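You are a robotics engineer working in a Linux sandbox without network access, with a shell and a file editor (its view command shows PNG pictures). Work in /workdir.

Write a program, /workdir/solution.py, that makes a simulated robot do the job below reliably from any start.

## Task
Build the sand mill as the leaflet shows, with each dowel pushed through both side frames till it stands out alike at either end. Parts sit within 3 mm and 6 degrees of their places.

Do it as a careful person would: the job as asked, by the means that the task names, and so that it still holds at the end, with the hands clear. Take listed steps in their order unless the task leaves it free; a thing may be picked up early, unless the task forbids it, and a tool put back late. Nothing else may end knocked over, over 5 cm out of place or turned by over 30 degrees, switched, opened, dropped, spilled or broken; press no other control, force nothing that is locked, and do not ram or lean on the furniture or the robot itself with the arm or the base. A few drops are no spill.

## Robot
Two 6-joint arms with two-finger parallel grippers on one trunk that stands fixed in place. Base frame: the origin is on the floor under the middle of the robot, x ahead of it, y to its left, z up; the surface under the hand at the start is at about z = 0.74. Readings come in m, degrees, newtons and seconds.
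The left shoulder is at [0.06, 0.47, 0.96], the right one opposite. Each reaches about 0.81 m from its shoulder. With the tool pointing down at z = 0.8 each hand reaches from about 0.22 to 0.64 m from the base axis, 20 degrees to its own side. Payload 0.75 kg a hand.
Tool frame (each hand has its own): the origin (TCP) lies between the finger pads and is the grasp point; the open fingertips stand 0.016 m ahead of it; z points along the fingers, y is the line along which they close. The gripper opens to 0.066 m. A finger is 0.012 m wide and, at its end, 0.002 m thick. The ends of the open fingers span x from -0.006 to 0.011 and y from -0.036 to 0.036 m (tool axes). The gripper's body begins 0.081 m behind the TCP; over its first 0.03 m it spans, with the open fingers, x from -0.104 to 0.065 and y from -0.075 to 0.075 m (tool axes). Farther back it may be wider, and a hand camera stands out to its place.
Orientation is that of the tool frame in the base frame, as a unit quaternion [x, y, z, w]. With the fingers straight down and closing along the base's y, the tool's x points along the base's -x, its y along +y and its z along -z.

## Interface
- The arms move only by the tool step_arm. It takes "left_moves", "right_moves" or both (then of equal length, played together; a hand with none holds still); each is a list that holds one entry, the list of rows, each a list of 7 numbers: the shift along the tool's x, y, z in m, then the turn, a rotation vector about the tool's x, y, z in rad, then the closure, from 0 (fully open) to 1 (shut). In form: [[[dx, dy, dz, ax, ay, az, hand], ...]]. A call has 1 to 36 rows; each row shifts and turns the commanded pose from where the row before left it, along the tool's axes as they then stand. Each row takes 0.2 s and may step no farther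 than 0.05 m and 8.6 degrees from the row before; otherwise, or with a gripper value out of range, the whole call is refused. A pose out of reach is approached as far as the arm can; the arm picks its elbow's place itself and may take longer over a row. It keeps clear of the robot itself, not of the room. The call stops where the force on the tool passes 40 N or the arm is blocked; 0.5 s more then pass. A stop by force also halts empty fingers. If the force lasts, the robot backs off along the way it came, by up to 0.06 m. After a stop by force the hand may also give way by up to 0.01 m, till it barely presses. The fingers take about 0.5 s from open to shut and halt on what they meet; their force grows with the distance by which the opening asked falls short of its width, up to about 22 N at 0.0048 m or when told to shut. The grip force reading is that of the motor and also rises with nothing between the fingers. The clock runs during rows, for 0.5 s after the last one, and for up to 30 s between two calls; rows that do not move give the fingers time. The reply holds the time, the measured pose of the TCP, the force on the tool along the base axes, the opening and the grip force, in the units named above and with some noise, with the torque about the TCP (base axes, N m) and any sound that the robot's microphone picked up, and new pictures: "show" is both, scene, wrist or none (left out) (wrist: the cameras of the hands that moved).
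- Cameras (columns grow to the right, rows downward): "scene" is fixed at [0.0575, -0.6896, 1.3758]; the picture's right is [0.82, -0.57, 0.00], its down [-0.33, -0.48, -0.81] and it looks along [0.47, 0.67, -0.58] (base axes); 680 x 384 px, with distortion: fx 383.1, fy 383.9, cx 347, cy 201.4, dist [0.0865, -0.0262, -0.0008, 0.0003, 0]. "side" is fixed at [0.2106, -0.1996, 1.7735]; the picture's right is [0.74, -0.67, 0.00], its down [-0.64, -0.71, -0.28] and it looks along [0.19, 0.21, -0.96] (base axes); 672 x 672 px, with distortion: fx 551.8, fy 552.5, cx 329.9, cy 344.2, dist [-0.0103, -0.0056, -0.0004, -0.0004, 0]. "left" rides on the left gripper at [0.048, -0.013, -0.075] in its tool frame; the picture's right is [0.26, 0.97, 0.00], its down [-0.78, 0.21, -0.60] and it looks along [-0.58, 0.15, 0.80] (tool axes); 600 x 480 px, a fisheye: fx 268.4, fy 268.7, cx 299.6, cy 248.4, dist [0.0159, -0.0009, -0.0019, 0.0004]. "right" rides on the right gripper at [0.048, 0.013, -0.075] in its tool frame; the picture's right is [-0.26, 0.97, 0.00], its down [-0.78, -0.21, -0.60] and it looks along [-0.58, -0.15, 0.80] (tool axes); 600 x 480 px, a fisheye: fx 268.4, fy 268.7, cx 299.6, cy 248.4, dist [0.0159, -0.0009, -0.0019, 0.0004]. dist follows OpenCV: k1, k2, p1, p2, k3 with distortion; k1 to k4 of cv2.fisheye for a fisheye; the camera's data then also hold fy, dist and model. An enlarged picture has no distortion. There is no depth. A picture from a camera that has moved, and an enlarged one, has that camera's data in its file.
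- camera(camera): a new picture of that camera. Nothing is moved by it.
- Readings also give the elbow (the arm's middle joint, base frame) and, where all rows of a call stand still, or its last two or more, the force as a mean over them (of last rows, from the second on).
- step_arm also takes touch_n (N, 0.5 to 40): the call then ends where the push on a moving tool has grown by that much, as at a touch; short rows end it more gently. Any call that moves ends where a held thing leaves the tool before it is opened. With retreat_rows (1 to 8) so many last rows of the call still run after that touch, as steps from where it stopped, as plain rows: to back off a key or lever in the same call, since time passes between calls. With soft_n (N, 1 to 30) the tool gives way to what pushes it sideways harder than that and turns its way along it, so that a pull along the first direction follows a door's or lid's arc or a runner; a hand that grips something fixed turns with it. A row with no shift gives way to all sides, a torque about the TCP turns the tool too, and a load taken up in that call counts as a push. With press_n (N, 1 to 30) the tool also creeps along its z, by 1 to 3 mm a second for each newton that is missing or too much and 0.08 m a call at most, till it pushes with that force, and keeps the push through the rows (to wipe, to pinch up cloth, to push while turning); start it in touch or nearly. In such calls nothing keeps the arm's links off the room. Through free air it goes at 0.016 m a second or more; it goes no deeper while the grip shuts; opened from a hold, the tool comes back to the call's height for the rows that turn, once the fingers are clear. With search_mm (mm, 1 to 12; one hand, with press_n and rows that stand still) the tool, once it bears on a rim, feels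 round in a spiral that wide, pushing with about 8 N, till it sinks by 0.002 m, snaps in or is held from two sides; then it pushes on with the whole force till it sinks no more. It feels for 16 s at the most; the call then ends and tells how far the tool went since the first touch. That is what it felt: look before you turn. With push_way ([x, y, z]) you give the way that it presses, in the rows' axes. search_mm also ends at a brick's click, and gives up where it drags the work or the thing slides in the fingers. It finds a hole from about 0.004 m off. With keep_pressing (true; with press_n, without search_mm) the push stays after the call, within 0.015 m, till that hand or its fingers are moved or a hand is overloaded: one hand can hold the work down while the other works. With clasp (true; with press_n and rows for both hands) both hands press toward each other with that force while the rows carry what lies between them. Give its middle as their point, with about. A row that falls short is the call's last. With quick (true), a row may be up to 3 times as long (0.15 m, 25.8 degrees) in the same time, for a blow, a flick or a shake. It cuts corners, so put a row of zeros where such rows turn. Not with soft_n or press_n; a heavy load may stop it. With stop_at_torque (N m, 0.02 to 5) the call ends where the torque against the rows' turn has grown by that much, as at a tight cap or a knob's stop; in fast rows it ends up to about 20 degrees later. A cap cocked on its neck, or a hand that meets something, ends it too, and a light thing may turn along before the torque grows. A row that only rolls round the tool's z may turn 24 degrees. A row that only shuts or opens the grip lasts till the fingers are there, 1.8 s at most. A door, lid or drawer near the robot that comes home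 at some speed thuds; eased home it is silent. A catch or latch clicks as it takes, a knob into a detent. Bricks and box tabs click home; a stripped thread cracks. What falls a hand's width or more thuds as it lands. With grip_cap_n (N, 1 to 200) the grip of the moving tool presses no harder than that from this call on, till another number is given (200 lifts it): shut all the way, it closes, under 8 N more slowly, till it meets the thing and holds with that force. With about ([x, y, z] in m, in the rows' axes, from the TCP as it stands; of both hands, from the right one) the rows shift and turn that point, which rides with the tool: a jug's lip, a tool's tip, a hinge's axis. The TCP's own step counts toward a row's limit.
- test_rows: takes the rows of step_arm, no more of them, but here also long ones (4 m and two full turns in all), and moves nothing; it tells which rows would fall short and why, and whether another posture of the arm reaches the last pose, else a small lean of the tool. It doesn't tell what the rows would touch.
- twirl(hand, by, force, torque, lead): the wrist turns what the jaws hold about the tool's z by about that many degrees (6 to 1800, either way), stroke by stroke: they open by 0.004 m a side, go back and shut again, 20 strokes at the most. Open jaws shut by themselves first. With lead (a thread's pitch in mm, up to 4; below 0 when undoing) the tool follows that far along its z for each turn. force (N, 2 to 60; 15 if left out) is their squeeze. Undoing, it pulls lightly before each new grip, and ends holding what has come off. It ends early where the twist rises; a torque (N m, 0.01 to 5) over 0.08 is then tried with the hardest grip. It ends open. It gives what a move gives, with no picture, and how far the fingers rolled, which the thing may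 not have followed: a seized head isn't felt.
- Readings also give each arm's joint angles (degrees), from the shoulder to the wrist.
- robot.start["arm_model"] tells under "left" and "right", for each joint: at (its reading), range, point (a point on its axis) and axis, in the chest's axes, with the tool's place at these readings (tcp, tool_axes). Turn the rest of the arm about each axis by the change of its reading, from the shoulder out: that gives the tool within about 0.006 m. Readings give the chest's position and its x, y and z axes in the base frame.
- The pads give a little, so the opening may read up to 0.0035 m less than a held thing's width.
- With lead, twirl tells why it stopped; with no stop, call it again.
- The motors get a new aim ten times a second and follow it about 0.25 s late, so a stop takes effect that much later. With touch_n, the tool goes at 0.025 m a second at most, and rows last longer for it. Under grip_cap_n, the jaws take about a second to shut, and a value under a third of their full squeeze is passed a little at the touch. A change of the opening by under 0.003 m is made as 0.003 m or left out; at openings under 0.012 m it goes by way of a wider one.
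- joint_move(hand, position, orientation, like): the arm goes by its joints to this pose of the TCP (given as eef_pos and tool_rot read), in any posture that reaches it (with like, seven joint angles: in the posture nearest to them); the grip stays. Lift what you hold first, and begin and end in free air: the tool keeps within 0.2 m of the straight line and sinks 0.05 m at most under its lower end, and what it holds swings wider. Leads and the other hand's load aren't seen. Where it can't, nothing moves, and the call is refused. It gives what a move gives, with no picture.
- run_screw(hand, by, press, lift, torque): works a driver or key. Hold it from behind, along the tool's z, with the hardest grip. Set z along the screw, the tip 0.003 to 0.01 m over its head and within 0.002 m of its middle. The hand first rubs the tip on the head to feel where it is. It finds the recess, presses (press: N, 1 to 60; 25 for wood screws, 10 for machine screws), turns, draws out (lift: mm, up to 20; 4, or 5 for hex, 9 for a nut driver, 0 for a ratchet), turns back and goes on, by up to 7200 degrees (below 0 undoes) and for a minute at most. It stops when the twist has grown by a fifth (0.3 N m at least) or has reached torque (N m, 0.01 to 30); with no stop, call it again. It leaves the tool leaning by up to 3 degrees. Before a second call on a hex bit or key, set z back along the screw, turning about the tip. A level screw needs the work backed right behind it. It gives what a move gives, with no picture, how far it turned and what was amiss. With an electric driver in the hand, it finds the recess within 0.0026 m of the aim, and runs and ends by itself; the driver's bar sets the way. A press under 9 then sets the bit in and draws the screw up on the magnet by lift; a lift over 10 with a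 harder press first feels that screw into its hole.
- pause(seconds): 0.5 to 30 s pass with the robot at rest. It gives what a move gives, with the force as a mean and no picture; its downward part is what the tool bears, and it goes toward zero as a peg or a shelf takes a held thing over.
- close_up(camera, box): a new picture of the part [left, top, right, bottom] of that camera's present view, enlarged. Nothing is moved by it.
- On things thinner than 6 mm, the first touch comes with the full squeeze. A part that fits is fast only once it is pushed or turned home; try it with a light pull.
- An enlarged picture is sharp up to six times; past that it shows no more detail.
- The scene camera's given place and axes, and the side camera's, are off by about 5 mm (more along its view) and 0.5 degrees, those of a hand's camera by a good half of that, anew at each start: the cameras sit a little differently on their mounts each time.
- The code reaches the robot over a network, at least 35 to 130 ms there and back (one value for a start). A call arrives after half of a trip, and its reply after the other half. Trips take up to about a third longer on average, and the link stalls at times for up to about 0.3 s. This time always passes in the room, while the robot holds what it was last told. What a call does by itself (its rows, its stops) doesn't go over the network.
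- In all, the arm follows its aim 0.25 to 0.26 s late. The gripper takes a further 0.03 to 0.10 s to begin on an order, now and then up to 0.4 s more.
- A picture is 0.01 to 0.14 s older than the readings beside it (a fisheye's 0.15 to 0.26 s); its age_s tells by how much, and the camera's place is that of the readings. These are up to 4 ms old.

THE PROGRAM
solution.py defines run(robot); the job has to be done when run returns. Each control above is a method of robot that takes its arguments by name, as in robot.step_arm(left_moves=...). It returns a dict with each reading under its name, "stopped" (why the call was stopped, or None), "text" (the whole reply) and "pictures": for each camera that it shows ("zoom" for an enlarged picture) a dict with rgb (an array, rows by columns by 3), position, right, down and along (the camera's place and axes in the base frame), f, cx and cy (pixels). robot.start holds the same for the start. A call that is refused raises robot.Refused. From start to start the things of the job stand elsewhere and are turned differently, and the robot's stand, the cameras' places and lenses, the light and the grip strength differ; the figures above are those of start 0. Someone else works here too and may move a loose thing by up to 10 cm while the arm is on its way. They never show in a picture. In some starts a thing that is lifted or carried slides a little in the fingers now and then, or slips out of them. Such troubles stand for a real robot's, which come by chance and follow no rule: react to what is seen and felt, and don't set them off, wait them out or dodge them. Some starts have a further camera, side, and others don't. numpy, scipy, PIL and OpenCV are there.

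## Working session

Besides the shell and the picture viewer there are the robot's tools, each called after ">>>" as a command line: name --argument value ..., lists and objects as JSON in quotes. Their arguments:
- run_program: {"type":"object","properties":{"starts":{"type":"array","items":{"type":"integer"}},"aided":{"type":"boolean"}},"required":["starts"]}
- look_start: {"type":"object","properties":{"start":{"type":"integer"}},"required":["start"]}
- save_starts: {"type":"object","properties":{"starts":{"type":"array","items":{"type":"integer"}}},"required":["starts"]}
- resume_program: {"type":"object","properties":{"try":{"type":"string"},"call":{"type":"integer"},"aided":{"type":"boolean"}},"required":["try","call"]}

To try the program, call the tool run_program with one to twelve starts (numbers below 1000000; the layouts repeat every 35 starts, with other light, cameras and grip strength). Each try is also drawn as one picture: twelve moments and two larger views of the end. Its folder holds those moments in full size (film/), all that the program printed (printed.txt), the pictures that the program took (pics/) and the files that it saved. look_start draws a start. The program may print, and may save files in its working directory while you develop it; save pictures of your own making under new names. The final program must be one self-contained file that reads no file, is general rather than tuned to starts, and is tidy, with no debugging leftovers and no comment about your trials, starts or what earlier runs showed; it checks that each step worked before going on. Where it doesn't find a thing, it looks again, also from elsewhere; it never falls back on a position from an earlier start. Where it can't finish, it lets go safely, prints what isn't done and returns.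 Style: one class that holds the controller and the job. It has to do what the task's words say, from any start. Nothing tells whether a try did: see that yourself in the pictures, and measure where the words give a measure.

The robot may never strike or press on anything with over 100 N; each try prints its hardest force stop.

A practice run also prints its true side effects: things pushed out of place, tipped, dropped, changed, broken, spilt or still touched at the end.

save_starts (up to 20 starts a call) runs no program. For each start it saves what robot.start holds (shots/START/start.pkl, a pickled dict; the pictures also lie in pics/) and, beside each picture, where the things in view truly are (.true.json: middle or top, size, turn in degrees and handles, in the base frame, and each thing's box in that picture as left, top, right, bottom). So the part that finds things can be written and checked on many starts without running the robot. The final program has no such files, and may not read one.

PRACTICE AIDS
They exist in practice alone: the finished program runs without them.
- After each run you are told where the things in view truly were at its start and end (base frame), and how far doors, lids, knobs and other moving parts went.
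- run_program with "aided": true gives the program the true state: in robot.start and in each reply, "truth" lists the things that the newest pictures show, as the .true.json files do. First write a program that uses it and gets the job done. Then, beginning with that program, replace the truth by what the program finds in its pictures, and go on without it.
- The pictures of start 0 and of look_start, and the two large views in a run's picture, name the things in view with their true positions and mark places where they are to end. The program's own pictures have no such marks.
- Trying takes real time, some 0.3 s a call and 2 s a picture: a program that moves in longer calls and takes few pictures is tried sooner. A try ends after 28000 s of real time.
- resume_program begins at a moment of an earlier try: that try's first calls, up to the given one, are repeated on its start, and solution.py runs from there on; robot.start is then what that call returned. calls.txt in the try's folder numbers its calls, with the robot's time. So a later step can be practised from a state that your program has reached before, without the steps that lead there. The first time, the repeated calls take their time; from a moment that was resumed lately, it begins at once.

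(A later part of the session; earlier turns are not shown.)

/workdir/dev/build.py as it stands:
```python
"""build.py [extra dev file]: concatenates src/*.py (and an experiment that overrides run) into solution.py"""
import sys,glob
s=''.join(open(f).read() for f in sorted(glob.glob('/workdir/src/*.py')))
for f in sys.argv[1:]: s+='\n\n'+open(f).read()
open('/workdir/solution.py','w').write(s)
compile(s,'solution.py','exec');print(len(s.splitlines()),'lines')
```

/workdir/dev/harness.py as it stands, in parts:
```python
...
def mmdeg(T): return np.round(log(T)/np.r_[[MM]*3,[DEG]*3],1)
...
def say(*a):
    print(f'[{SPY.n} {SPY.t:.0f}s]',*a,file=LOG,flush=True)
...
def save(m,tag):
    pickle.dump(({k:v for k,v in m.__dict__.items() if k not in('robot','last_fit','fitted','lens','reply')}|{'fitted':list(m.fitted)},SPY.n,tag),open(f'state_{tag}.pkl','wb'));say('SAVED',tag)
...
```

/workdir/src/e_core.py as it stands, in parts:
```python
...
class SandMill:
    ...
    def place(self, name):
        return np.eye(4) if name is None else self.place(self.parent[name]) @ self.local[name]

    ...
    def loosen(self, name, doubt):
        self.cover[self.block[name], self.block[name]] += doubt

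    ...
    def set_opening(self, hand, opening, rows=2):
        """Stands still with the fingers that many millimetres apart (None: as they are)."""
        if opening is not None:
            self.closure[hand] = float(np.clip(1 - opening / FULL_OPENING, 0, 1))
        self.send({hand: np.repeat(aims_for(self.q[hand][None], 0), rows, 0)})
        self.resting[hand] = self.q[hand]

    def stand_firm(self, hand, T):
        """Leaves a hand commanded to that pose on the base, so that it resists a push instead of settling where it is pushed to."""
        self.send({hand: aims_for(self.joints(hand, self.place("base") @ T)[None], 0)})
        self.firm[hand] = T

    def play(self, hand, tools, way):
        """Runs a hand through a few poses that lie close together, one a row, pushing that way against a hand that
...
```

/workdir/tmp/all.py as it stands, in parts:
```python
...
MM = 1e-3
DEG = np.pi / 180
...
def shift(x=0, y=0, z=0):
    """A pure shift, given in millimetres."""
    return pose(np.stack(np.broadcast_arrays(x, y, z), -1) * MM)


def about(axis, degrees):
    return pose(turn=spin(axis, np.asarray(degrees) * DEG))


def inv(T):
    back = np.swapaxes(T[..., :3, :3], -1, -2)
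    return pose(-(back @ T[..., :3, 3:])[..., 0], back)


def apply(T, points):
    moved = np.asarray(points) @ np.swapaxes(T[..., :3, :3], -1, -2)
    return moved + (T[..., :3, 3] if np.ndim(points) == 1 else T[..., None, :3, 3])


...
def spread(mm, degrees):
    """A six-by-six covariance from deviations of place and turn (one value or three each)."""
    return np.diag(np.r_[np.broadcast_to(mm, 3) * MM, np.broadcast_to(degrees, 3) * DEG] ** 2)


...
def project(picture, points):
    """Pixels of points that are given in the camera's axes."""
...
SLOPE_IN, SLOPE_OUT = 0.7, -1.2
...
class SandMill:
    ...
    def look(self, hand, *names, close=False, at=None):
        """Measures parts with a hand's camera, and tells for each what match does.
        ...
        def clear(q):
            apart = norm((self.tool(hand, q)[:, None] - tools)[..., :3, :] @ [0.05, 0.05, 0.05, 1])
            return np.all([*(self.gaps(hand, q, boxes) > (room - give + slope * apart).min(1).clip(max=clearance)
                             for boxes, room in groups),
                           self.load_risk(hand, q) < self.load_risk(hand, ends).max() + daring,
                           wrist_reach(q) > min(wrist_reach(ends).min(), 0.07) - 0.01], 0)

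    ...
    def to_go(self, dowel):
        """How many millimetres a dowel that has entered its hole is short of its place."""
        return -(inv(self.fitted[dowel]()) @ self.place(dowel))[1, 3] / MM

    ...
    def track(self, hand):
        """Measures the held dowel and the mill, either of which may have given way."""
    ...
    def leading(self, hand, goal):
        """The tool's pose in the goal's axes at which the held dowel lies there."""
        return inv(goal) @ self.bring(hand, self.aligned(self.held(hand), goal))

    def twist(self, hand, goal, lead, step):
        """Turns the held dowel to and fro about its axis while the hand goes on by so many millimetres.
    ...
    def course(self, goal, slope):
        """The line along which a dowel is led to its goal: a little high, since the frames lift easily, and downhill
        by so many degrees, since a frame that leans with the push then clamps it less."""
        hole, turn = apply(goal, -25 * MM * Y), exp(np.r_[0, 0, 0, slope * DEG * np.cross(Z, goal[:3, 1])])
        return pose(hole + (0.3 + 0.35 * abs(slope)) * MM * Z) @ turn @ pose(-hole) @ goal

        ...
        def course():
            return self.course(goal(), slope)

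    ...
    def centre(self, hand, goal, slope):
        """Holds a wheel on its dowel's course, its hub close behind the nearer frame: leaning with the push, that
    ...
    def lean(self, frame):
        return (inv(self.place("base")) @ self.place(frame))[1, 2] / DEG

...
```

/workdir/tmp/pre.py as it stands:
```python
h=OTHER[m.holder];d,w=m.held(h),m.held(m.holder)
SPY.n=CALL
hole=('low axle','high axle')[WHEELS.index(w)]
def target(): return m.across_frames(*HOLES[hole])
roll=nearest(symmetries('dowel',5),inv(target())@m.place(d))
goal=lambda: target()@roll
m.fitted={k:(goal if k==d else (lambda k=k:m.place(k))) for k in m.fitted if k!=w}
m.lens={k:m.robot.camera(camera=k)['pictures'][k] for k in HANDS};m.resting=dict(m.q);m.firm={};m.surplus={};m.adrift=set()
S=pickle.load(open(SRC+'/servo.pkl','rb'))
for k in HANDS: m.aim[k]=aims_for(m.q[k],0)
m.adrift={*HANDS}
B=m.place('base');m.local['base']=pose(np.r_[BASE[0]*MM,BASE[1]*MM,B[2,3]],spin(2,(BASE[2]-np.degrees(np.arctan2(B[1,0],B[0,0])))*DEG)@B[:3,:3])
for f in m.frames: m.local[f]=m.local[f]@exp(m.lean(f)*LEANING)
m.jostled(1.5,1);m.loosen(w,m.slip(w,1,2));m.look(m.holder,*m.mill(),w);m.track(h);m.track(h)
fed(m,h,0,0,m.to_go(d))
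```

```bash
cd /workdir && grep -E "FED|centred" runs/059_start83/log.txt | cut -c1-200 | head -90
```

```text
[627 0s]    FED 0 0 left 72.5 d [-0.4 -72.5 0.6] [0.7 -0.4] w [1.4 -1.4 0.9] l [0.3 0.1] b [377.3 95.1 1.1] s
[630 917s]    centred 0.65 [ 0.  -0.   0.1] [0.52 0.66 0.01]
[635 922s]    FED 0 0 left 51.8 d [0.3 -71.9 1.1] [0.2 -1.1] w [1.9 -1.2 0.5] l [2.2 1.7] b [378.1 94.6 1.5] s [3.3 0.0 1.0] [3.7 0.0 0.0]
[638 925s]    FED 1 1 left 49.7 d [0.3 -70.3 1.1] [0.2 0.1] w [0.8 -0.3 0.7] l [2.7 1.6] b [378.3 94.7 1.6] s [4.9 0.0 1.6] [6.3 1.7 0.0]
[641 929s]    FED 0 2 left 47.8 d [-0.8 -68.6 0.5] [1.5 -0.5] w [1.4 -0.4 2.4] l [1.6 0.3] b [378.8 96.3 2.9] s [7.1 0.0 2.0] [8.0 2.5 -1.3]
[652 943s]    centred 0.85 [-0.  -0.1  0.1] [ 0.47 -0.34 -0.52]
[656 948s]    FED 0 0 left 51.3 d [-0.2 -70.2 0.8] [0.3 -1.9] w [1.5 -1.8 0.2] l [1.1 1.9] b [379.4 96.1 3.3] s [2.4 0.0 0.7] [2.1 0.0 0.2]
[659 951s]    FED 1 1 left 49.9 d [-0.4 -69.2 0.7] [1.0 -1.0] w [1.8 -1.9 0.2] l [2.3 2.8] b [380.1 95.2 3.9] s [4.4 0.0 1.4] [5.0 0.1 0.5]
[662 954s]    FED 2 2 left 48.6 d [0.4 -68.1 0.3] [-0.1 -0.3] w [1.5 -1.8 0.3] l [2.7 3.0] b [380.8 95.6 4.3] s [6.5 0.0 2.5] [8.0 1.2 0.7]
[672 967s]    centred 0.8 [0.1 0.1 0. ] [-0.01  0.87  0.04]
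[676 971s]    FED 3 0 left 47.2 d [-0.1 -67.2 1.0] [0.8 -1.2] w [0.2 -1.1 0.3] l [2.1 1.7] b [381.5 94.9 4.7] s [3.8 0.0 0.7] [2.2 0.5 0.0]
[679 975s]    FED 4 1 left 44.4 d [1.5 -64.5 0.6] [-0.2 -1.2] w [1.7 -0.1 2.2] l [2.0 1.5] b [381.8 95.1 4.8] s [6.0 0.0 1.0] [5.4 1.7 -1.0]
[682 979s]    FED 0 0 left 43.2 d [1.0 -63.4 0.5] [0.3 -1.0] w [1.6 -0.2 1.7] l [1.9 1.4] b [382.3 95.0 5.1] s [8.0 0.0 1.9] [7.7 2.4 -1.6]
[685 982s]    FED 1 1 left 40.8 d [0.2 -61.1 0.2] [1.3 -0.4] w [1.7 -0.5 2.1] l [1.6 0.9] b [382.8 95.5 5.9] s [8.0 0.0 2.7] [8.0 3.0 -2.4]
[688 986s]    FED 0 0 left 38.6 d [0.1 -59.3 0.6] [0.9 -0.9] w [0.7 -0.2 1.2] l [1.9 0.7] b [383.6 95.2 6.5] s [8.0 0.0 2.7] [8.0 3.0 -2.9]
[691 990s]    FED 0 1 left 36.0 d [-0.4 -56.8 0.6] [1.9 -0.9] w [0.8 0.1 1.1] l [1.8 0.6] b [384.6 93.8 7.5] s [8.0 0.0 2.7] [8.0 3.0 -3.0]
[694 993s]    FED 0 0 left 35.1 d [0.7 -55.2 -0.5] [0.5 0.9] w [1.1 -0.0 0.8] l [0.6 0.3] b [385.5 93.5 7.7] s [8.0 0.0 3.7] [8.0 3.0 -3.0]
[697 997s]    FED 1 1 left 34.9 d [1.1 -54.9 -0.1] [0.4 -0.1] w [1.9 -0.9 1.1] l [0.6 0.2] b [385.4 94.0 7.8] s [8.0 0.0 3.7] [8.0 3.0 -3.0]
[700 1001s]    FED 2 2 left 33.9 d [1.4 -53.9 -0.1] [0.2 -0.4] w [2.1 -1.0 1.1] l [0.7 0.3] b [386.0 93.9 7.7] s [8.0 0.0 3.8] [8.0 2.7 -3.0]
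[711 1016s]    centred 0.85 [-0.2 -0.  -0.2] [-0.73 -1.07  0.33]
[715 1020s]    FED 0 0 left 35.2 d [0.0 -54.1 0.4] [0.1 -0.7] w [0.4 -0.9 -0.6] l [0.3 1.2] b [386.3 93.8 7.7] s [3.2 0.0 1.3] [1.3 0.1 0.9]
[718 1023s]    FED 1 1 left 34.0 d [0.4 -53.3 0.5] [-0.0 -0.9] w [0.7 -0.2 -0.2] l [1.0 1.4] b [386.7 94.0 7.7] s [5.3 0.0 2.0] [3.5 1.3 1.5]
[721 1027s]    FED 2 2 left 32.4 d [0.9 -52.0 0.4] [-0.0 -0.9] w [1.1 -0.3 0.8] l [1.5 1.6] b [387.0 93.8 8.0] s [7.6 0.0 2.7] [5.5 2.1 1.5]
[730 1038s]    centred 0.75 [-0.   0.  -0.1] [-0.7   0.72  0.42]
[734 1042s]    FED 3 0 left 32.7 d [0.8 -51.6 0.5] [0.2 -1.0] w [1.6 -0.2 0.8] l [0.9 1.8] b [387.5 94.0 8.2] s [4.0 0.0 0.7] [3.6 0.5 -0.2]
[737 1046s]    FED 4 1 left 32.4 d [1.0 -51.4 -0.1] [-0.1 0.2] w [1.5 -0.8 0.8] l [1.6 2.4] b [388.3 93.9 8.2] s [7.1 0.0 1.7] [6.3 1.3 -0.2]
[740 1049s]    FED 5 2 left 32.1 d [1.7 -51.1 -0.2] [-0.4 -0.1] w [2.4 -1.4 1.9] l [1.6 2.4] b [388.0 94.3 8.1] s [8.0 0.0 2.4] [8.0 2.3 -0.8]
[747 1057s]    centred 0.65 [-0.1  0.  -0.2] [-0.39 -0.2   0.59]
[751 1061s]    FED 0 0 left 31.3 d [1.8 -49.6 0.0] [-0.4 -0.8] w [2.5 -0.6 1.0] l [-0.2 1.5] b [388.3 94.5 8.3] s [5.0 0.0 1.3] [3.2 0.0 -0.0]
[754 1065s]    FED 1 1 left 30.9 d [1.4 -49.1 0.2] [-0.1 -0.9] w [2.2 -0.5 1.0] l [0.0 1.7] b [388.5 94.5 8.2] s [8.0 0.0 1.6] [5.3 0.0 -0.0]
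[757 1069s]    FED 2 2 left 30.3 d [1.3 -48.3 0.1] [0.2 -0.7] w [2.3 -0.6 1.1] l [0.4 2.3] b [388.8 94.9 8.2] s [8.0 0.0 1.9] [7.9 0.5 -0.0]
[765 1079s]    centred 0.7 [-0.1 -0.  -0.1] [-0.33 -0.16  0.44]
[769 1083s]    FED 0 0 left 29.6 d [1.2 -48.3 0.7] [0.1 -2.2] w [2.4 -0.6 1.0] l [0.2 1.4] b [388.8 94.8 8.1] s [4.4 0.0 0.7] [3.5 0.0 -0.0]
[772 1087s]    FED 1 1 left 29.1 d [0.8 -48.0 0.0] [0.1 -0.3] w [1.4 -0.9 0.9] l [1.0 1.9] b [389.3 94.8 8.4] s [7.1 0.0 1.8] [5.7 0.3 -0.1]
[775 1090s]    FED 2 2 left 29.4 d [1.5 -48.1 0.3] [-0.5 -1.3] w [2.5 -1.5 2.1] l [1.5 2.7] b [389.1 95.0 8.3] s [8.0 0.0 2.1] [7.7 1.1 -0.8]
[783 1100s]    centred 0.7 [-0.1  0.  -0.1] [ 0.04 -0.3   0.62]
[787 1104s]    FED 3 0 left 28.6 d [0.6 -47.2 0.2] [0.3 -0.7] w [1.4 -0.8 0.8] l [0.0 1.2] b [389.4 95.0 8.3] s [4.1 0.0 1.3] [2.4 0.0 0.0]
[790 1108s]    FED 0 1 left 28.2 d [0.8 -46.9 0.4] [0.3 -1.4] w [1.9 -0.9 0.9] l [0.9 2.1] b [389.8 94.8 8.5] s [6.3 0.0 1.3] [4.9 0.4 0.0]
[793 1112s]    FED 1 2 left 28.6 d [1.5 -47.1 0.2] [-0.5 -1.1] w [2.4 -1.8 2.5] l [1.3 2.8] b [389.0 95.1 8.3] s [8.0 0.0 1.4] [6.6 1.4 -1.0]
[800 1119s]    centred 0.65 [-0.1  0.   0.1] [-0.23 -0.   -0.34]
[804 1123s]    FED 2 0 left 27.2 d [1.4 -45.2 0.6] [0.4 -2.7] w [2.7 -0.6 0.3] l [-0.3 1.7] b [389.2 95.5 8.4] s [3.9 0.0 0.4] [3.7 0.0 0.2]
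[807 1127s]    FED 3 1 left 26.6 d [1.2 -44.3 -0.1] [0.3 -0.3] w [2.1 -0.4 0.2] l [0.3 2.6] b [390.4 95.4 8.5] s [6.8 0.0 1.6] [7.0 0.2 0.5]
[810 1131s]    FED 0 2 left 25.7 d [1.3 -43.3 0.3] [0.3 -1.8] w [2.3 -0.3 0.7] l [0.6 3.1] b [390.5 95.4 8.6] s [8.0 0.0 1.8] [8.0 1.3 0.7]
[822 1148s]    centred 0.9 [ 0.1 -0.1  0.1] [0.69 0.66 0.12]
[826 1152s]    FED 1 0 left 24.1 d [0.7 -43.3 0.5] [0.5 -2.0] w [1.7 -0.6 0.4] l [0.8 1.5] b [391.1 95.7 8.8] s [3.8 0.0 0.7] [3.2 0.4 0.1]
[829 1155s]    FED 0 1 left 23.8 d [0.7 -42.9 0.2] [0.2 -1.0] w [1.7 -0.9 0.7] l [2.0 2.8] b [392.1 95.4 8.9] s [6.2 0.0 1.2] [6.2 1.2 0.1]
[832 1159s]    FED 1 2 left 23.0 d [0.7 -41.9 0.1] [0.2 -0.6] w [1.4 -0.7 1.5] l [2.0 2.9] b [392.6 95.6 9.1] s [8.0 0.0 2.0] [8.0 2.8 -0.4]
[844 1176s]    centred 0.9 [-0.  -0.2  0.1] [ 0.86  0.28 -0.29]
[848 1180s]    FED 2 0 left 15.0 d [-0.2 -33.8 0.3] [0.5 -1.9] w [0.5 -0.8 0.2] l [-0.5 0.6] b [392.7 95.3 9.0] s [0.5 0.0 0.8] [0.5 0.0 0.3]
[851 1184s]    FED 0 0 left 9.9 d [-0.1 -28.6 0.1] [0.3 -2.1] w [0.3 -0.9 0.5] l [-0.6 0.5] b [392.8 95.3 8.9] s [0.4 0.0 1.0] [0.8 0.0 0.4]
[854 1187s]    FED 0 0 left 5.1 d [-0.5 -23.6 -0.0] [-0.5 -1.6] w [0.5 -1.1 0.6] l [-0.4 0.9] b [392.6 95.0 8.8] s [0.3 0.0 1.2] [1.0 0.0 0.4]
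[857 1191s]    FED 0 0 left 4.7 d [-0.1 -20.8 -0.2] [0.0 -2.4] w [0.1 -3.7 0.7] l [-0.7 3.6] b [392.5 95.0 8.7] s [0.2 0.0 1.4] [0.8 0.0 0.4]
[860 1195s]    FED 1 1 left 1.5 d [-0.2 -16.0 0.2] [-0.0 -0.5] w [-0.0 -4.4 0.6] l [-2.0 4.1] b [392.8 96.3 8.0] s [0.2 0.0 1.4] [1.1 0.0 0.4]
[875 1213s]    FED 0 0 left 10.7 d [-0.4 -10.7 0.1] [0.4 -0.5] w None l [-1.0 -0.8] b [392.9 97.3 7.8] s [0.1 0.0 2.1] [-0.6 -1.1 1.5]
[878 1216s]    FED 0 0 left 7.6 d [-0.3 -7.6 0.1] [0.2 -0.9] w None l [-0.5 -0.4] b [392.5 97.3 7.9] s [0.1 0.0 2.8] [-0.0 -2.3 2.4]
[881 1220s]    FED 0 0 left 4.9 d [-0.2 -4.9 0.1] [0.1 -0.6] w None l [0.2 0.3] b [392.5 97.4 7.9] s [0.8 0.0 3.3] [0.6 -2.3 3.0]
[884 1223s]    FED 0 0 left 1.8 d [-0.1 -1.8 0.2] [0.3 -0.9] w None l [-0.4 -0.1] b [392.6 97.6 7.8] s [1.7 0.0 3.3] [0.9 -1.9 3.1]
[887 1227s]    FED 0 0 left 0.7 d [-0.1 -0.7 0.1] [0.2 -1.0] w None l [-0.3 -0.0] b [392.3 97.5 7.8] s [1.3 0.0 3.3] [0.7 -1.9 3.4]
[890 1230s]    FED 1 0 left 1.1 d [-0.1 -1.1 0.1] [0.4 -1.1] w None l [-0.5 -0.1] b [391.9 97.6 7.7] s [1.0 0.0 3.3] [0.6 -1.1 3.8]
[893 1234s]    FED 2 1 left 1.0 d [-0.0 -1.0 0.1] [0.5 -1.1] w None l [0.1 0.2] b [391.7 97.7 7.7] s [0.8 0.0 3.3] [0.5 -0.9 3.9]
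```

```bash
cd /workdir && sed -n 1,186p src/d_arm.py | grep -n "COMPLIANCE\|def aims_for\|FRICTION\|BAND" ; sed -n '/^def aims_for/,/^def /p' src/d_arm.py; grep -n -B3 -A3 "^COMPLIANCE" src/d_arm.py; sed -n 1,125p src/h_handle.py
```

```text
15:COMPLIANCE = np.array([0.2, 0.165, 0.143, 0.5, 0.5, 0.5]) * DEG
67:def aims_for(q, way):
77:    return forward(q - torque * COMPLIANCE + way * friction)
def aims_for(q, way):
    """The poses to ask for, so that the soft joints, which sag and stick, come to these postures going that way."""
    turns, elbow, wrist, T = chain(q)
    weights = ((elbow / 2, 7.8, 2), ((elbow + wrist) / 2, 6.9, 4), (0.55 * wrist + 0.45 * T[..., :3, 3], 7.8, 6))
    torque = np.zeros(q.shape)
    for joint, (axis, pivot) in enumerate(((1, 0), (1, elbow), (2, wrist), (1, wrist)), 1):
        for place, weight, joints in weights:
            if joint < joints:
                torque[..., joint] -= weight * np.cross(turns[joint][..., axis], place - pivot)[..., 2]
    friction = (np.abs(torque) * [0, 0.118, 0.11, 0, 0, 0] + [0.16, -0.02, 0, 0.1, 0.17, 0.12]) * DEG
    return forward(q - torque * COMPLIANCE + way * friction)


def finger_section(depth):
12-UPPER_ARM, FOREARM, HAND = np.array([0.05955, 0, 0.3]), 0.3, 0.1997
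13-FULL_OPENING = 66
14-PARKED = {hand: np.array([15 * SIDE[hand], -45, 115, 0, 75, 0]) * DEG for hand in HANDS}
15:COMPLIANCE = np.array([0.2, 0.165, 0.143, 0.5, 0.5, 0.5]) * DEG
16-
17-
18-def chain(q):

    # ------------------------------------------------------------ handling parts

    def travel(self, hand, stops):
        for stop in stops:
            path = between(self.q[hand], stop, 16)
            narrow = self.gaps(hand, path, self.obstacles(hand)).min() < 0.7 * CLEARANCE
            self.follow(hand, path[1:], 0.5 if narrow or self.held(hand) in WHEELS else 1)

    def go(self, hand, goal, make_way=True):
        """Moves an arm through free air to a posture. The other arm steps aside if it has to."""
        if np.allclose(goal, self.q[hand], atol=0.7 * DEG):
            return
        if not np.isfinite(goal).all():
            raise Setback(f"the {hand} arm is too short")
        taken = make_way and self.gaps(hand, goal, boxes_of(self.other_arm(hand))) < 15 * MM
        stops = None if taken else self.route(hand, goal, 1 if make_way else 3)
        if stops is None and make_way:
            self.step_aside(OTHER[hand], hand_shapes(hand, self.tool(hand, goal), FULL_OPENING))
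            stops = self.route(hand, goal)
        if stops is None:
            raise Setback(f"the {hand} arm finds no way")
        self.travel(hand, stops)

    def step_aside(self, hand, keep_clear=()):
        """Takes an arm out of the other's way. A load stays over the table, on the arm's own side."""
        if hand in self.firm or self.held(hand) in self.fitted:
            return
        if not self.held(hand):
            return self.go(hand, PARKED[hand], False)
        places = self.dice.uniform((0.25, 0.15, 0.82), (0.55, 0.55, 1.05), (600, 3)) * [1, SIDE[hand], 1]
        q = self.joints(hand, pose(places, spin(2, self.dice.normal(0, 0.6, 600)) @ self.place(hand)[:3, :3]))
        q = q[np.isfinite(strain(q))]
        gap = self.gaps(hand, q, self.obstacles(hand, more=keep_clear))
        cost = strain(q) + self.load_risk(hand, q) + 0.5 * np.abs(q - self.q[hand]).max(1) - 50 * gap
        cost -= 8 * SIDE[hand] * self.tool(hand, q)[:, 1, 3]
        self.go(hand, q[cost.argmin()], False)

    def clear_for(self, hand, tools, opening):
        """Has the other arm step aside if it is near these poses of the tool."""
        other = OTHER[hand]
        if self.gaps(hand, self.joints(hand, tools), boxes_of(self.arm_shapes(other)), opening).min() < 1.5 * CLEARANCE:
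            self.step_aside(other, [shape for tool in tools for shape in hand_shapes(hand, tool, FULL_OPENING)])

    def watch(self, hand, focus, names, keep_clear=()):
        """Brings a hand to where it sees these parts well. False if it finds no such place."""
        if self.closure[hand] and not self.held(hand):
            self.set_opening(hand, FULL_OPENING)
        for k, q in enumerate(self.viewpoints(hand, focus, names, keep_clear)[:5]):
            stops = [] if np.allclose(q, self.q[hand], atol=0.7 * DEG) else self.route(hand, q, 1 + k // 2)
            if stops is not None:
                self.travel(hand, stops)
                return True
        return False

    def grip(self, hand, name, hold, grasp, askew=np.eye(4)):
        """Goes to a part, looking at it on the way in, and shuts the fingers on it."""
        width = HOLDS[self.kind[name]]["width"][hold]
        opening = min(width + SLACK, FULL_OPENING)
        back = self.joints(hand, self.place(name) @ grasp @ shift(z=-60))
        wide = self.gaps(hand, back, self.obstacles(hand), FULL_OPENING) > 8 * MM
        self.set_opening(hand, FULL_OPENING if wide else opening)
        self.go(hand, back, self.parent[name] not in HANDS)
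        if not self.look(hand, name, close=True)[0]:
            raise Setback(f"the {name} isn't where it was", name)
        self.set_opening(hand, opening)
        self.line(hand, self.place(name) @ grasp @ shift(z=-20), 0.5)
        if self.look(hand, name)[0] is False:
            raise Setback(f"the {name} isn't where it was", name)
        self.trim(hand, self.place(name) @ grasp, 1.5)
        self.set_opening(hand, 0, 4)
        if not width - 5 < self.opening[hand] < width + 7:
            raise Setback(f"the fingers missed the {name}", name)
        self.attach(name, hand)
        self.hold[hand], self.gripped[hand] = hold, self.opening[hand]
        square = grasp @ inv(askew)
        self.local[name] = exp(log(self.local[name] @ square) * [1, 0, 1, 0, 1, 0]) @ inv(square)
        self.loosen(name, spread(1, 1.5))
        if name in self.dowels and grasp[1, 3] > 0:
            self.turn_round(name)

    def check_hold(self, hand, mm=1.0, degrees=1.5):
        """Measures anew how the part lies in the fingers."""
        name = self.held(hand)
        self.loosen(name, self.slip(name, mm, degrees))
        if self.look(hand, name)[0] is False:
            raise Setback(f"the {name} has slipped", name)

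    def pick(self, hand, name, hold, grasp, askew):
        self.clear_for(hand, self.place(name) @ grasp @ shift(z=[0, -60]), FULL_OPENING)
        self.grip(hand, name, hold, grasp, askew)
        height = self.place(name)[2, 3] + LIFT
        for _ in range(2):
            if self.place(name)[2, 3] < height - 7 * MM:
                self.line(hand, pose((height - self.place(name)[2, 3]) * Z) @ self.place(hand), 0.2, False)
                self.check_hold(hand, 2, 3)

    def draw_back(self, hand, length):
        """Draws the tool straight back by so many millimetres, or as far as the arm can."""
        tools = self.place(hand) @ shift(z=-np.linspace(0, length, 12))
        q = self.joints(hand, tools)
        reach = np.cumprod(np.abs(np.diff(q, axis=0)).max(1) < 15 * DEG).sum()
        self.line(hand, tools[reach], 0.4)

    def let_go(self, hand, parent, back=50, steady=None):
        """Opens the fingers and draws them back. Loose between them, a part is first steadied at that pose."""
        name, width = self.held(hand), self.opening[hand] + 1
        tool = None if steady is None else self.bring(hand, steady)
        self.attach(name, parent)
        if steady is not None:
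            self.set_opening(hand, width + 3.5)
            self.trim(hand, pose(2 * MM * Z) @ tool, 1.0, 0.1)
            self.local[name] = inv(self.place(parent)) @ steady
        self.set_opening(hand, width + SLACK, 3)
        self.draw_back(hand, back)
        self.loosen(name, spread(0.7, 1))

    def hand_over(self, giver, value):
        """Passes a part to the other hand, in the air over the table."""
        name, taker = self.held(giver), OTHER[giver]
        kind, boxes = self.kind[name], self.obstacles(but=[name])
        cost = self.passes(kind, giver, inv(self.local[name]), self.opening[giver] + 1, value[taker])
        best = np.argsort(cost, None)[:min(24, np.isfinite(cost).sum())]
        turns, takes = np.unravel_index(best, cost.shape)
        grasps = symmetries(kind, 15)[turns] @ HOLDS[kind]["tool"][takes]
```

```bash
cd /workdir && cat > tmp/exp.py <<'EOF'
CALL,SRC,BASE=620,'/workdir/runs/058_start83',(377.2,96,1.2)
exec(open('/workdir/tmp/pre.py').read())
o=m.holder
f=lambda v:'['+' '.join('%.1f'%x for x in v)+']'
def rep(tag):
    m.track(h);m.loosen(w,spread(1,(2,8,2)));m.look(o,w);m.look(h,w)
    G=goal();wy=G[:3,1];s=np.cross(wy,Z);s*=np.sign(s[0]);A=np.array([s,wy,Z]);D=m.place(d);W=m.place(w);ax=W[:3,1]*np.sign(W[:3,1]@wy)
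    say('EXP',tag,'d',f(A@(D-G)[:3,3]/MM),f((A@D[:3,1])[::2]/DEG),'w',f(A@(W-G)[:3,3]/MM),f((A@ax)[::2]/DEG),'l',f([m.lean(n)*np.sign(wy@m.place('base')[:3,1]) for n in sorted(m.frames,key=lambda n:m.place(n)[:3,3]@wy)]),'b',f(mmdeg(m.place('base'))[[0,1,5]]),'o %.1f'%m.opening[o],'s',*[f(m.surplus[k]) for k in (h,o) if k in m.surplus])
post=m.centre(o,goal,SLOPE_IN);m.stand_firm(o,post);lead=m.leading(h,goal());rep('start')
for k in range(16):
    m.twist(h,m.course(goal(),SLOPE_IN),lead,2.5);rep(f'firm {k}')
    if m.to_go(d)<56: break
if m.to_go(d)<60:
    for k in range(3):
        m.twist(h,m.course(goal(),SLOPE_IN),lead,2.5);rep(f'more {k}')
    m.set_opening(o,m.opening[o]+1.5,3);m.surplus.clear();m.stand_firm(o,post);rep('caged')
    for k in range(10):
        m.twist(h,m.course(goal(),SLOPE_IN),lead,4);rep(f'cage {k}')
        if m.to_go(d)<17: break
EOF
python3 dev/build.py dev/x_jam.py; cat tmp/resume.txt
```

```text
2861 lines
/workdir/runs/058_start83/state_758_axle.pkl
```

>>> resume_program --try "058_start83" --call 620 --aided true

```text
start 83: the program ran to its end; ended at 1029 s after 162 calls; force stops 0; side effects: sand mill red wheel is still touched; sand mill dowel is still touched; picture: runs/061_start83/film.png
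truly, at the start (base frame, m): mill base middle [0.55, 0.104, 0.749], turned -64.0 degrees; catch tray middle [0.356, 0.36, 0.753], turned -54.0 degrees; side frame middle [0.541, 0.398, 0.836], turned -90.0 degrees; side frame middle [0.487, 0.398, 0.836], turned -90.0 degrees; paddle wheel middle [0.349, -0.323, 0.768], turned 47.0 degrees; paddle wheel middle [0.476, -0.216, 0.772], turned -90.0 degrees; dowel middle [0.358, -0.048, 0.755], turned -87.0 degrees; dowel middle [0.361, -0.092, 0.755], turned -87.0 degrees; dowel middle [0.364, -0.136, 0.755], turned -87.0 degrees; dowel middle [0.366, -0.18, 0.755], turned -87.0 degrees; top deck middle [0.658, -0.143, 0.755], turned -118.0 degrees; sand hopper middle [0.304, 0.482, 0.762], turned 166.0 degrees; sand sieve middle [0.66, 0.311, 0.75], turned 2.0 degrees; dowel rest middle [0.362, -0.114, 0.748], turned -87.0 degrees; frame rack middle [0.514, 0.398, 0.749], turned -90.0 degrees; wheel cradle middle [0.476, -0.167, 0.745], turned -90.0 degrees
truly, at the end (base frame, m): mill base middle [0.402, 0.086, 0.749], turned 8.0 degrees; catch tray middle [0.402, 0.085, 0.759], turned -172.0 degrees; side frame middle [0.406, 0.061, 0.836], turned 8.0 degrees; side frame middle [0.398, 0.112, 0.836], turned 8.0 degrees; paddle wheel middle [0.426, 0.091, 0.811], turned 8.0 degrees; paddle wheel middle [0.376, 0.085, 0.852], turned -173.0 degrees; dowel middle [0.426, 0.091, 0.812], turned -172.0 degrees; dowel middle [0.381, 0.048, 0.853], turned -173.0 degrees; dowel middle [0.364, -0.137, 0.755], turned -87.0 degrees; dowel middle [0.366, -0.181, 0.755], turned -87.0 degrees; top deck middle [0.658, -0.143, 0.755], turned -118.0 degrees; sand hopper middle [0.304, 0.482, 0.762], turned 166.0 degrees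; sand sieve middle [0.66, 0.311, 0.75], turned 2.0 degrees; dowel rest middle [0.362, -0.114, 0.748], turned -87.0 degrees; wheel cradle middle [0.476, -0.167, 0.745], turned -90.0 degrees; deck rest middle [0.658, -0.143, 0.746], turned -118.0 degrees
```

```bash
cd /workdir; grep -E "EXP|centred|FAILED" runs/061_start83/log.txt | cut -c1-200; tail -3 runs/061_start83/printed.txt
```

```text
[630 917s]    centred 0.65 [ 0.1 -0.1 -0.1] [ 0.55  0.64 -0.13]
[635 918s] EXP start d [-0.5 -72.5 0.5] [0.6 -0.6] w [0.8 -0.8 0.7] [-0.1 -0.9] l [0.1 0.0] b [377.3 95.1 1.1] o 39.3 s
[641 922s] EXP firm 0 d [-0.3 -72.0 1.8] [0.5 -1.6] w [1.9 -0.6 0.8] [-0.0 -1.0] l [1.0 0.4] b [377.8 95.1 1.3] o 39.3 s [2.0 0.0 0.5] [2.6 0.0 0.0]
[646 926s] EXP firm 1 d [0.2 -71.4 1.8] [-0.0 -0.8] w [0.9 -0.9 1.0] [0.2 -0.7] l [1.5 0.9] b [378.0 94.6 1.5] o 39.3 s [3.2 0.0 0.5] [3.3 0.2 0.1]
[651 930s] EXP firm 2 d [0.2 -70.3 1.9] [0.2 -1.4] w [0.9 -0.4 1.3] [0.2 -0.6] l [1.8 0.5] b [378.0 94.5 1.5] o 39.3 s [3.3 0.0 0.3] [4.3 1.0 0.1]
[656 934s] EXP firm 3 d [0.3 -69.4 1.0] [0.1 -1.2] w [0.7 0.1 1.8] [0.0 -0.6] l [1.8 0.0] b [378.3 94.5 1.8] o 39.3 s [4.4 0.0 0.6] [5.4 1.7 -0.0]
[661 937s] EXP firm 4 d [0.0 -68.5 0.5] [0.6 -0.7] w [0.5 0.1 2.5] [0.4 -0.4] l [2.0 0.3] b [378.6 93.9 2.2] o 39.3 s [5.5 0.0 1.4] [6.4 2.4 -0.6]
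[666 941s] EXP firm 5 d [-0.5 -67.3 1.2] [1.3 -1.5] w [0.8 0.2 2.8] [0.4 -0.8] l [2.0 0.1] b [379.5 92.7 3.0] o 39.3 s [6.7 0.0 1.4] [7.1 2.4 -1.7]
[671 945s] EXP firm 6 d [-0.7 -66.0 1.4] [1.2 -1.9] w [1.2 0.0 1.7] [0.4 -0.5] l [1.8 -0.1] b [380.1 91.7 3.5] o 39.3 s [7.2 0.0 1.4] [7.2 2.4 -1.8]
[676 949s] EXP firm 7 d [-1.0 -65.0 1.7] [1.5 -2.4] w [1.1 -0.1 1.5] [0.0 -0.7] l [1.8 0.2] b [380.5 91.0 4.0] o 39.3 s [6.7 0.0 1.1] [7.5 2.6 -1.8]
[681 952s] EXP firm 8 d [-1.8 -61.7 2.0] [0.2 -2.5] w [-1.9 -5.9 2.0] [-0.3 -0.9] l [1.8 0.2] b [380.0 90.6 3.9] o 39.3 s [2.8 0.0 0.3] [2.2 2.2 -2.3]
[686 956s] EXP firm 9 d [-0.6 -58.3 1.7] [0.6 -2.4] w [-0.2 -2.4 1.1] [-0.2 -0.8] l [-1.6 0.8] b [379.6 90.6 3.9] o 39.3 s [2.3 0.0 -0.4] [0.7 1.5 -2.3]
[691 960s] EXP firm 10 d [-0.0 -57.9 1.6] [0.4 -2.4] w [0.8 -1.8 0.8] [-0.0 -1.0] l [-1.1 0.8] b [379.9 90.6 4.1] o 39.3 s [2.8 0.0 -0.4] [0.6 0.8 -2.2]
[696 964s] EXP firm 11 d [0.4 -57.4 1.8] [0.3 -2.8] w [1.4 -1.7 0.4] [0.2 -1.1] l [-0.2 1.2] b [380.4 90.2 4.3] o 39.3 s [3.3 0.0 -0.4] [1.4 0.5 -1.9]
[701 968s] EXP firm 12 d [0.1 -56.8 2.2] [0.4 -3.4] w [1.4 -1.8 0.5] [0.4 -1.4] l [0.5 1.7] b [380.5 89.7 4.4] o 39.3 s [3.1 0.0 -0.5] [2.3 0.5 -1.7]
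[706 972s] EXP firm 13 d [-0.2 -56.3 2.3] [0.3 -3.6] w [0.7 -1.5 0.8] [0.1 -1.3] l [0.7 1.5] b [380.6 89.4 4.6] o 39.3 s [3.3 0.0 -0.9] [2.9 0.7 -1.6]
[711 975s] EXP firm 14 d [-0.3 -55.7 2.4] [0.8 -3.8] w [1.0 -1.5 0.8] [0.3 -1.4] l [1.1 1.6] b [380.7 88.6 4.9] o 39.3 s [3.2 0.0 -1.0] [3.7 0.9 -1.6]
[716 979s] EXP more 0 d [-0.4 -49.3 1.7] [-0.0 -2.9] w [-0.1 -0.9 1.2] [0.2 -0.9] l [-0.2 0.1] b [380.1 88.5 4.7] o 39.3 s [0.8 0.0 -1.0] [2.7 1.3 -1.6]
[721 983s] EXP more 1 d [-0.4 -44.5 1.3] [-0.1 -2.3] w [-0.3 -0.9 1.3] [-0.0 -0.7] l [-1.0 -0.4] b [380.1 88.5 4.6] o 39.3 s [-0.1 0.0 -1.0] [1.3 1.3 -1.6]
[726 987s] EXP more 2 d [-0.4 -41.8 1.1] [0.4 -2.4] w [0.2 -0.7 0.2] [0.2 -1.3] l [-2.0 -0.5] b [380.1 88.5 4.7] o 39.3 s [-0.0 0.0 -0.7] [0.5 0.7 -0.8]
[732 990s] EXP caged d [-0.4 -41.8 1.2] [0.4 -2.8] w [-0.0 -0.7 -1.0] [1.0 -1.2] l [-2.0 -0.3] b [380.2 88.5 4.7] o 41.3 s
[737 994s] EXP cage 0 d [-0.0 -41.0 2.1] [0.2 -6.3] w [-0.0 -2.0 -2.0] [-0.9 -3.4] l [0.8 1.9] b [380.3 87.9 4.7] o 41.4 s [1.0 0.0 -1.0] [2.7 -0.1 0.6]
[742 998s] EXP cage 1 d [0.5 -39.9 1.2] [-0.5 -4.0] w [0.2 -2.4 -1.4] [0.3 -2.3] l [2.4 2.9] b [380.7 87.7 4.7] o 41.9 s [2.5 0.0 -1.4] [5.7 -0.1 0.9]
[747 1001s] EXP cage 2 d [-0.4 -35.7 0.6] [-0.2 -2.2] w [-0.2 1.8 -1.2] [1.2 -0.5] l [1.1 1.6] b [382.2 87.3 5.0] o 41.8 s [4.3 0.0 -1.0] [7.0 1.0 0.9]
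[752 1005s] EXP cage 3 d [-0.4 -35.9 0.3] [0.3 -0.5] w [-0.0 1.3 -0.1] [1.3 0.7] l [0.8 2.2] b [384.5 86.9 5.4] o 42.2 s [7.8 0.0 0.3] [8.0 1.4 -0.7]
[757 1009s] EXP cage 4 d [-0.1 -35.6 0.1] [0.9 -0.3] w [0.7 -0.2 0.6] [1.3 -0.0] l [0.6 2.7] b [387.1 86.4 5.9] o 42.5 s [8.0 0.0 1.6] [8.0 1.6 -1.9]
[762 1013s] EXP cage 5 d [-0.2 -35.3 0.4] [0.5 -1.3] w [0.5 0.4 1.0] [1.0 -0.1] l [-0.0 2.2] b [389.2 86.0 6.3] o 42.3 s [8.0 0.0 2.4] [8.0 1.8 -3.0]
[767 1017s] EXP cage 6 d [-0.2 -35.2 0.7] [0.8 -2.8] w [0.7 0.5 -0.4] [1.8 -0.1] l [0.3 2.2] b [391.1 85.3 6.8] o 42.3 s [8.0 0.0 2.3] [8.0 2.1 -3.0]
[772 1021s] EXP cage 7 d [-0.2 -35.2 0.6] [0.7 -2.6] w [0.5 1.8 0.4] [1.1 1.0] l [0.2 2.0] b [393.3 84.9 7.4] o 42.3 s [8.0 0.0 2.2] [8.0 2.1 -3.0]
[777 1024s] EXP cage 8 d [-0.1 -35.0 0.3] [0.3 -2.2] w [0.4 0.8 0.5] [0.8 -0.5] l [0.4 2.2] b [394.8 84.4 7.7] o 42.3 s [8.0 0.0 2.2] [8.0 3.0 -2.9]
[782 1028s] EXP cage 9 d [-0.2 -35.1 0.5] [0.7 -2.2] w [0.3 1.1 0.6] [2.5 -1.2] l [-0.0 1.6] b [397.0 84.0 8.3] o 42.5 s [8.0 0.0 2.1] [8.0 3.0 -2.9]
```

```bash
cd /workdir && sed -n 1,123p src/f_sight.py
```

```text
    # ------------------------------------------------------------ looking

    def arm_shapes(self, hand):
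        """The fingers, the palm and the links of an arm, each with its pose."""
        stand = self.place(hand + " stand")
        turns, elbow = chain(self.q[hand] + self.offsets[hand])[:2]
        return hand_shapes(hand, self.place(hand), self.opening[hand]) + [
            (LINK, stand @ pose(elbow, turns[2])), (LINK, stand @ pose(turn=turns[1]))]

    def screens(self, hand, camera, but=()):
        """All that may hide something from a hand's camera at that pose."""
        back, own = inv(camera), self.local[hand + " camera"]
        bodies = [(FINGERS[s]["solids"], inv(own) @ shift(y=s * self.opening[hand] / 2), 2 * MM) for s in (1, -1)]
        bodies += [(form["solids"], back @ T, 2 * MM) for form, T in self.arm_shapes(OTHER[hand])]
        return bodies + [(SHAPES[kind]["solids"], back @ self.place(name), 0.3 * MM)
                         for name, kind in self.kind.items() if name not in but]

    def develop(self, hand, picture):
        tone = tones(picture["rgb"])
        if hand not in self.table_tone:
            self.table_tone[hand] = table_tone(picture, tone, self.place(hand + " camera"))
        exposure = np.float32([0, 0, 0 if picture.get("model") == "fisheye" else 0.2])
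        return dict(picture, hand=hand, tone=tone - self.table_tone[hand] + exposure)

    def slip(self, name, mm, degrees):
        """The spread of a held part's motion between the pads, in its own axes."""
        change = adjoint(inv(self.local[name]) @ shift(3.5, 0, 11))
        return change @ spread(mm * np.array([1, 0.2, 1]), degrees * np.array([0.5, 1, 0.5])) @ change.T

    def jolt(self, name):
        """The spread of a part's pose after a slip or a knock."""
        if self.parent[name] in HANDS:
            return self.slip(name, 7, 10)
        if name in self.frames and name in self.fitted:
            return 9 * np.outer(LEANING, LEANING)
        if self.parent[name] is not None:
            return spread(2, 2)
        roll = np.r_[np.cross(Y, self.place(name)[2, :3]) * 0.028, Y] * 15 * DEG * (self.kind[name] in WHEELS)
        return self.upright(self.place(name), (6, 6, 0.3), (0.2, 0.2, 5)) + np.outer(roll, roll)

    def match(self, picture, name):
        """Measures a part in a picture just taken. True if it is there, False if not, None if out of sight."""
        camera, form = picture["hand"] + " camera", SHAPES[self.kind[name]]
        guess, doubt = inv(self.place(camera)) @ self.place(name), self.doubt(name, camera) + MODEL_ERROR
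        screens = self.screens(picture["hand"], self.place(camera), but=[name])
        found = self.last_fit = refit(picture, form, guess, doubt, self.jolt(name), screens)
        if found is None:
            return None
        if found["share"] < (0.3 if np.trace(doubt[:3, :3]) < (8 * MM) ** 2 else 0.55):
            return False
        if found["surprise"] > 25:
            if name in self.fitted or found["share"] < 0.7 or found["weakest"] < 0.35 or found["count"] < 100:
                return False
            self.loosen(name, spread(3, 3))
        if found["jolted"]:
            self.loosen(name, self.jolt(name))
        self.absorb(name, camera, found)
        return True

    def absorb(self, name, camera, found):
        """Takes a fit into the filter, blurred by what the models may be off; a large step is taken in two."""
        sight, change = np.r_[inv(found["pose"])[:3, 3] - found["middle"], 0, 0, 0], adjoint(pose(found["middle"]))
        error = change @ (spread(0.1, 0.1) + 0.003 ** 2 * np.outer(sight, sight)) @ change.T
        blur = np.linalg.inv(np.eye(6) + found["matrix"] @ error)
        for weight in (0.03, 1):
            step = log(inv(self.place(name)) @ self.place(camera) @ found["pose"])
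            if weight == 1 or norm(step[3:]) > 1.5 * DEG:
                self.learn(self.rates(name, camera), weight * blur @ found["matrix"],
                           weight * blur @ (found["vector"] + found["matrix"] @ step))

    def look(self, hand, *names, close=False, at=None):
        """Measures parts with a hand's camera, and tells for each what match does.
        Then it looks closer at each of them, or at all around one point."""
        for arm in HANDS:
            self.loosen(arm, spread(0.1, 0.03))
        whole = self.develop(hand, self.robot.camera(camera=hand)["pictures"][hand])
        seen = [self.match(whole, name) for name in names]
        found = [name for name, there in zip(names, seen) if there]
        for name in found if close else ():
            self.look_closer(hand, apply(self.place(name), SHAPES[self.kind[name]]["points"]), [name])
        if at is not None and found:
            self.look_closer(hand, at + 0.03 * np.vstack([np.eye(3), -np.eye(3)]), found)
        return seen

    def look_closer(self, hand, points, names):
        """Measures parts in an enlarged picture of these points, unless they are large enough as they are."""
        lens, points = self.lens[hand], apply(inv(self.place(hand + " camera")), points)
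        pixels = project(lens, points[in_view(lens, points)])
        if len(pixels) < 4 or np.ptp(pixels, axis=0).max() > 260:
            return
        half = max(np.ptp(pixels, axis=0).max() / 2 + 12, 60)
        middle = np.clip((pixels.min(0) + pixels.max(0)) / 2, half, np.array(lens["rgb"].shape[1::-1]) - half - 1)
        box = [int(v) for v in (*(middle - half), *(middle + half))]
        picture = self.develop(hand, self.robot.close_up(camera=hand, box=box)["pictures"]["zoom"])
        for name in names:
            self.match(picture, name)

    def insight(self, hand, tool, name):
        """How much a picture from that pose of the tool would tell about a part."""
        camera = tool @ self.local[hand + " camera"]
        seen = marks(self.lens[hand], SHAPES[self.kind[name]], inv(camera) @ self.place(name),
                     self.screens(hand, camera, but=[name]), 200)
        if seen is None:
            return 0.0
        matrix = seen["rate"].T @ seen["rate"] / max(1, len(seen["rate"]) / 40)
        return 0.5 * np.linalg.slogdet(np.eye(6) + spread(1, 1) @ np.linalg.solve(np.eye(6) + matrix @ MODEL_ERROR, matrix))[1]

    def viewpoints(self, hand, focus, names, keep_clear=()):
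        """Postures from which a hand's camera shows these parts well, the best first; with no parts, new ones from afar."""
        ranges = ((-180, 10, -180, 180), (180, 85, 180, 280)) if names else ((-180, 0, -180, 280), (180, 50, 180, 400))
        azimuth, tilt, roll, distance = self.dice.uniform(*ranges, (1500, 4)).T
        eye = self.local[hand + " camera"][:3, 3] / MM
        tools = pose(focus) @ pointing(azimuth, tilt, roll) @ shift(0.15 * distance - eye[0], -eye[1], -distance - eye[2])
        if names:
            tools[0] = self.place(hand)
        q = self.joints(hand, tools)
        cost = strain(q) + 0.3 * np.abs(np.abs(q - self.q[hand]).max(1) - (0 if names else 1.2))
        some = np.argsort(cost)[:min(300, np.isfinite(cost).sum())]
        if len(some):
            some = some[self.gaps(hand, q[some], self.obstacles(hand, more=keep_clear)) > CLEARANCE][:40]
        gain = [sum(self.insight(hand, tools[k], name) for name in names) for k in some]
        return q[some[np.argsort(cost[some] - gain)]]
```

```bash
cd /workdir && cat > tmp/exp_head.py <<'EOF'
CALL,SRC,BASE=620,'/workdir/runs/058_start83',(377.2,96,1.2)
exec(open('/workdir/tmp/pre.py').read())
o=m.holder
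f=lambda v:'['+' '.join('%.1f'%x for x in v)+']'
def rep(tag,full=True):
    m.track(h)
    if full: m.loosen(w,spread(1,(2,8,2)));m.look(o,w);m.look(h,w)
    G=goal();wy=G[:3,1];s=np.cross(wy,Z);s*=np.sign(s[0]);A=np.array([s,wy,Z]);D=m.place(d);W=m.place(w);ax=W[:3,1]*np.sign(W[:3,1]@wy)
    say('EXP',tag,'d',f(A@(D-G)[:3,3]/MM),f((A@D[:3,1])[::2]/DEG),'w',f(A@(W-G)[:3,3]/MM),f((A@ax)[::2]/DEG),'in %.1f'%((D-W)[:3,3]@wy/MM+68),'l',f([m.lean(n)*np.sign(wy@m.place('base')[:3,1]) for n in sorted(m.frames,key=lambda n:m.place(n)[:3,3]@wy)]),'b',f(mmdeg(m.place('base'))[[0,1,5]]),'g',f(mmdeg(inv(m.place(d))@m.place(h))[:3]),'s',*[f(m.surplus[k]) for k in (h,o) if k in m.surplus])
def shot(hand,point,tag,half=45):
    from PIL import Image
    px=project(m.lens[hand],apply(inv(m.place(hand+' camera')),point[None]))[0]
    px=np.clip(px,half,[599-half,479-half])
    Image.fromarray(m.robot.close_up(camera=hand,box=[int(v) for v in(*(px-half),*(px+half))])['pictures']['zoom']['rgb']).save(f'shot_{tag}.png')
EOF
cat > tmp/exp.py <<'EOF'
exec(open('/workdir/tmp/exp_head.py').read())
def part(a0,a1,y0,y1,lead,n=4):
    G=m.course(goal(),SLOPE_IN);along=(inv(G)@m.place(h)@inv(lead))[1,3]/MM
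    keep={k:v.copy() for k,v in m.surplus.items()}
    m.play(h,G@shift(y=along+np.linspace(y0,y1,n))@about(1,np.linspace(a0,a1,n+1)[1:])@lead,G[:3,1]);m.surplus=keep
post=m.centre(o,goal,SLOPE_IN);m.stand_firm(o,post);lead=m.leading(h,goal());rep('start')
for k in range(16):
    m.twist(h,m.course(goal(),SLOPE_IN),lead,2.5);rep(f'firm {k}',False)
    if m.to_go(d)<66.5: break
a=0
for k,b in enumerate((15,0,-15,0)):
    part(a,b,1,1,lead,5);a=b;rep(f'at {b}')
    shot(h,apply(m.place(d),np.array([0,-0.02,0])),f'h{k}',50);shot(o,apply(m.place(d),np.array([0,-0.0,0])),f'o{k}',40)
EOF
python3 dev/build.py dev/x_jam.py
```

```text
2861 lines
```

>>> resume_program --try "058_start83" --call 620 --aided true

```text
start 83: the program ran to its end; ended at 945 s after 55 calls; force stops 0; side effects: sand mill red wheel is still touched; sand mill dowel is still touched; picture: runs/062_start83/film.png
truly, at the start (base frame, m): mill base middle [0.55, 0.104, 0.749], turned -64.0 degrees; catch tray middle [0.356, 0.36, 0.753], turned -54.0 degrees; side frame middle [0.541, 0.398, 0.836], turned -90.0 degrees; side frame middle [0.487, 0.398, 0.836], turned -90.0 degrees; paddle wheel middle [0.349, -0.323, 0.768], turned 47.0 degrees; paddle wheel middle [0.476, -0.216, 0.772], turned -90.0 degrees; dowel middle [0.358, -0.048, 0.755], turned -87.0 degrees; dowel middle [0.361, -0.092, 0.755], turned -87.0 degrees; dowel middle [0.364, -0.136, 0.755], turned -87.0 degrees; dowel middle [0.366, -0.18, 0.755], turned -87.0 degrees; top deck middle [0.658, -0.143, 0.755], turned -118.0 degrees; sand hopper middle [0.304, 0.482, 0.762], turned 166.0 degrees; sand sieve middle [0.66, 0.311, 0.75], turned 2.0 degrees; dowel rest middle [0.362, -0.114,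 0.748], turned -87.0 degrees; frame rack middle [0.514, 0.398, 0.749], turned -90.0 degrees; wheel cradle middle [0.476, -0.167, 0.745], turned -90.0 degrees
truly, at the end (base frame, m): mill base middle [0.38, 0.094, 0.749], turned 1.0 degrees; catch tray middle [0.381, 0.094, 0.759], turned -179.0 degrees; side frame middle [0.381, 0.069, 0.837], turned 1.0 degrees; side frame middle [0.38, 0.119, 0.836], turned 1.0 degrees; paddle wheel middle [0.405, 0.094, 0.811], turned 2.0 degrees; paddle wheel middle [0.355, 0.092, 0.854], turned -178.0 degrees; dowel middle [0.405, 0.094, 0.812], turned -179.0 degrees; dowel middle [0.356, 0.028, 0.854], turned -179.0 degrees; dowel middle [0.364, -0.137, 0.755], turned -87.0 degrees; dowel middle [0.366, -0.181, 0.755], turned -87.0 degrees; top deck middle [0.658, -0.143, 0.755], turned -118.0 degrees; sand hopper middle [0.304, 0.482, 0.762], turned 166.0 degrees; sand sieve middle [0.66, 0.311, 0.75], turned 2.0 degrees; dowel rest middle [0.362, -0.114, 0.748], turned -87.0 degrees; wheel cradle middle [0.476, -0.167, 0.745], turned -90.0 degrees; deck rest middle [0.658, -0.143, 0.746], turned -118.0 degrees
```

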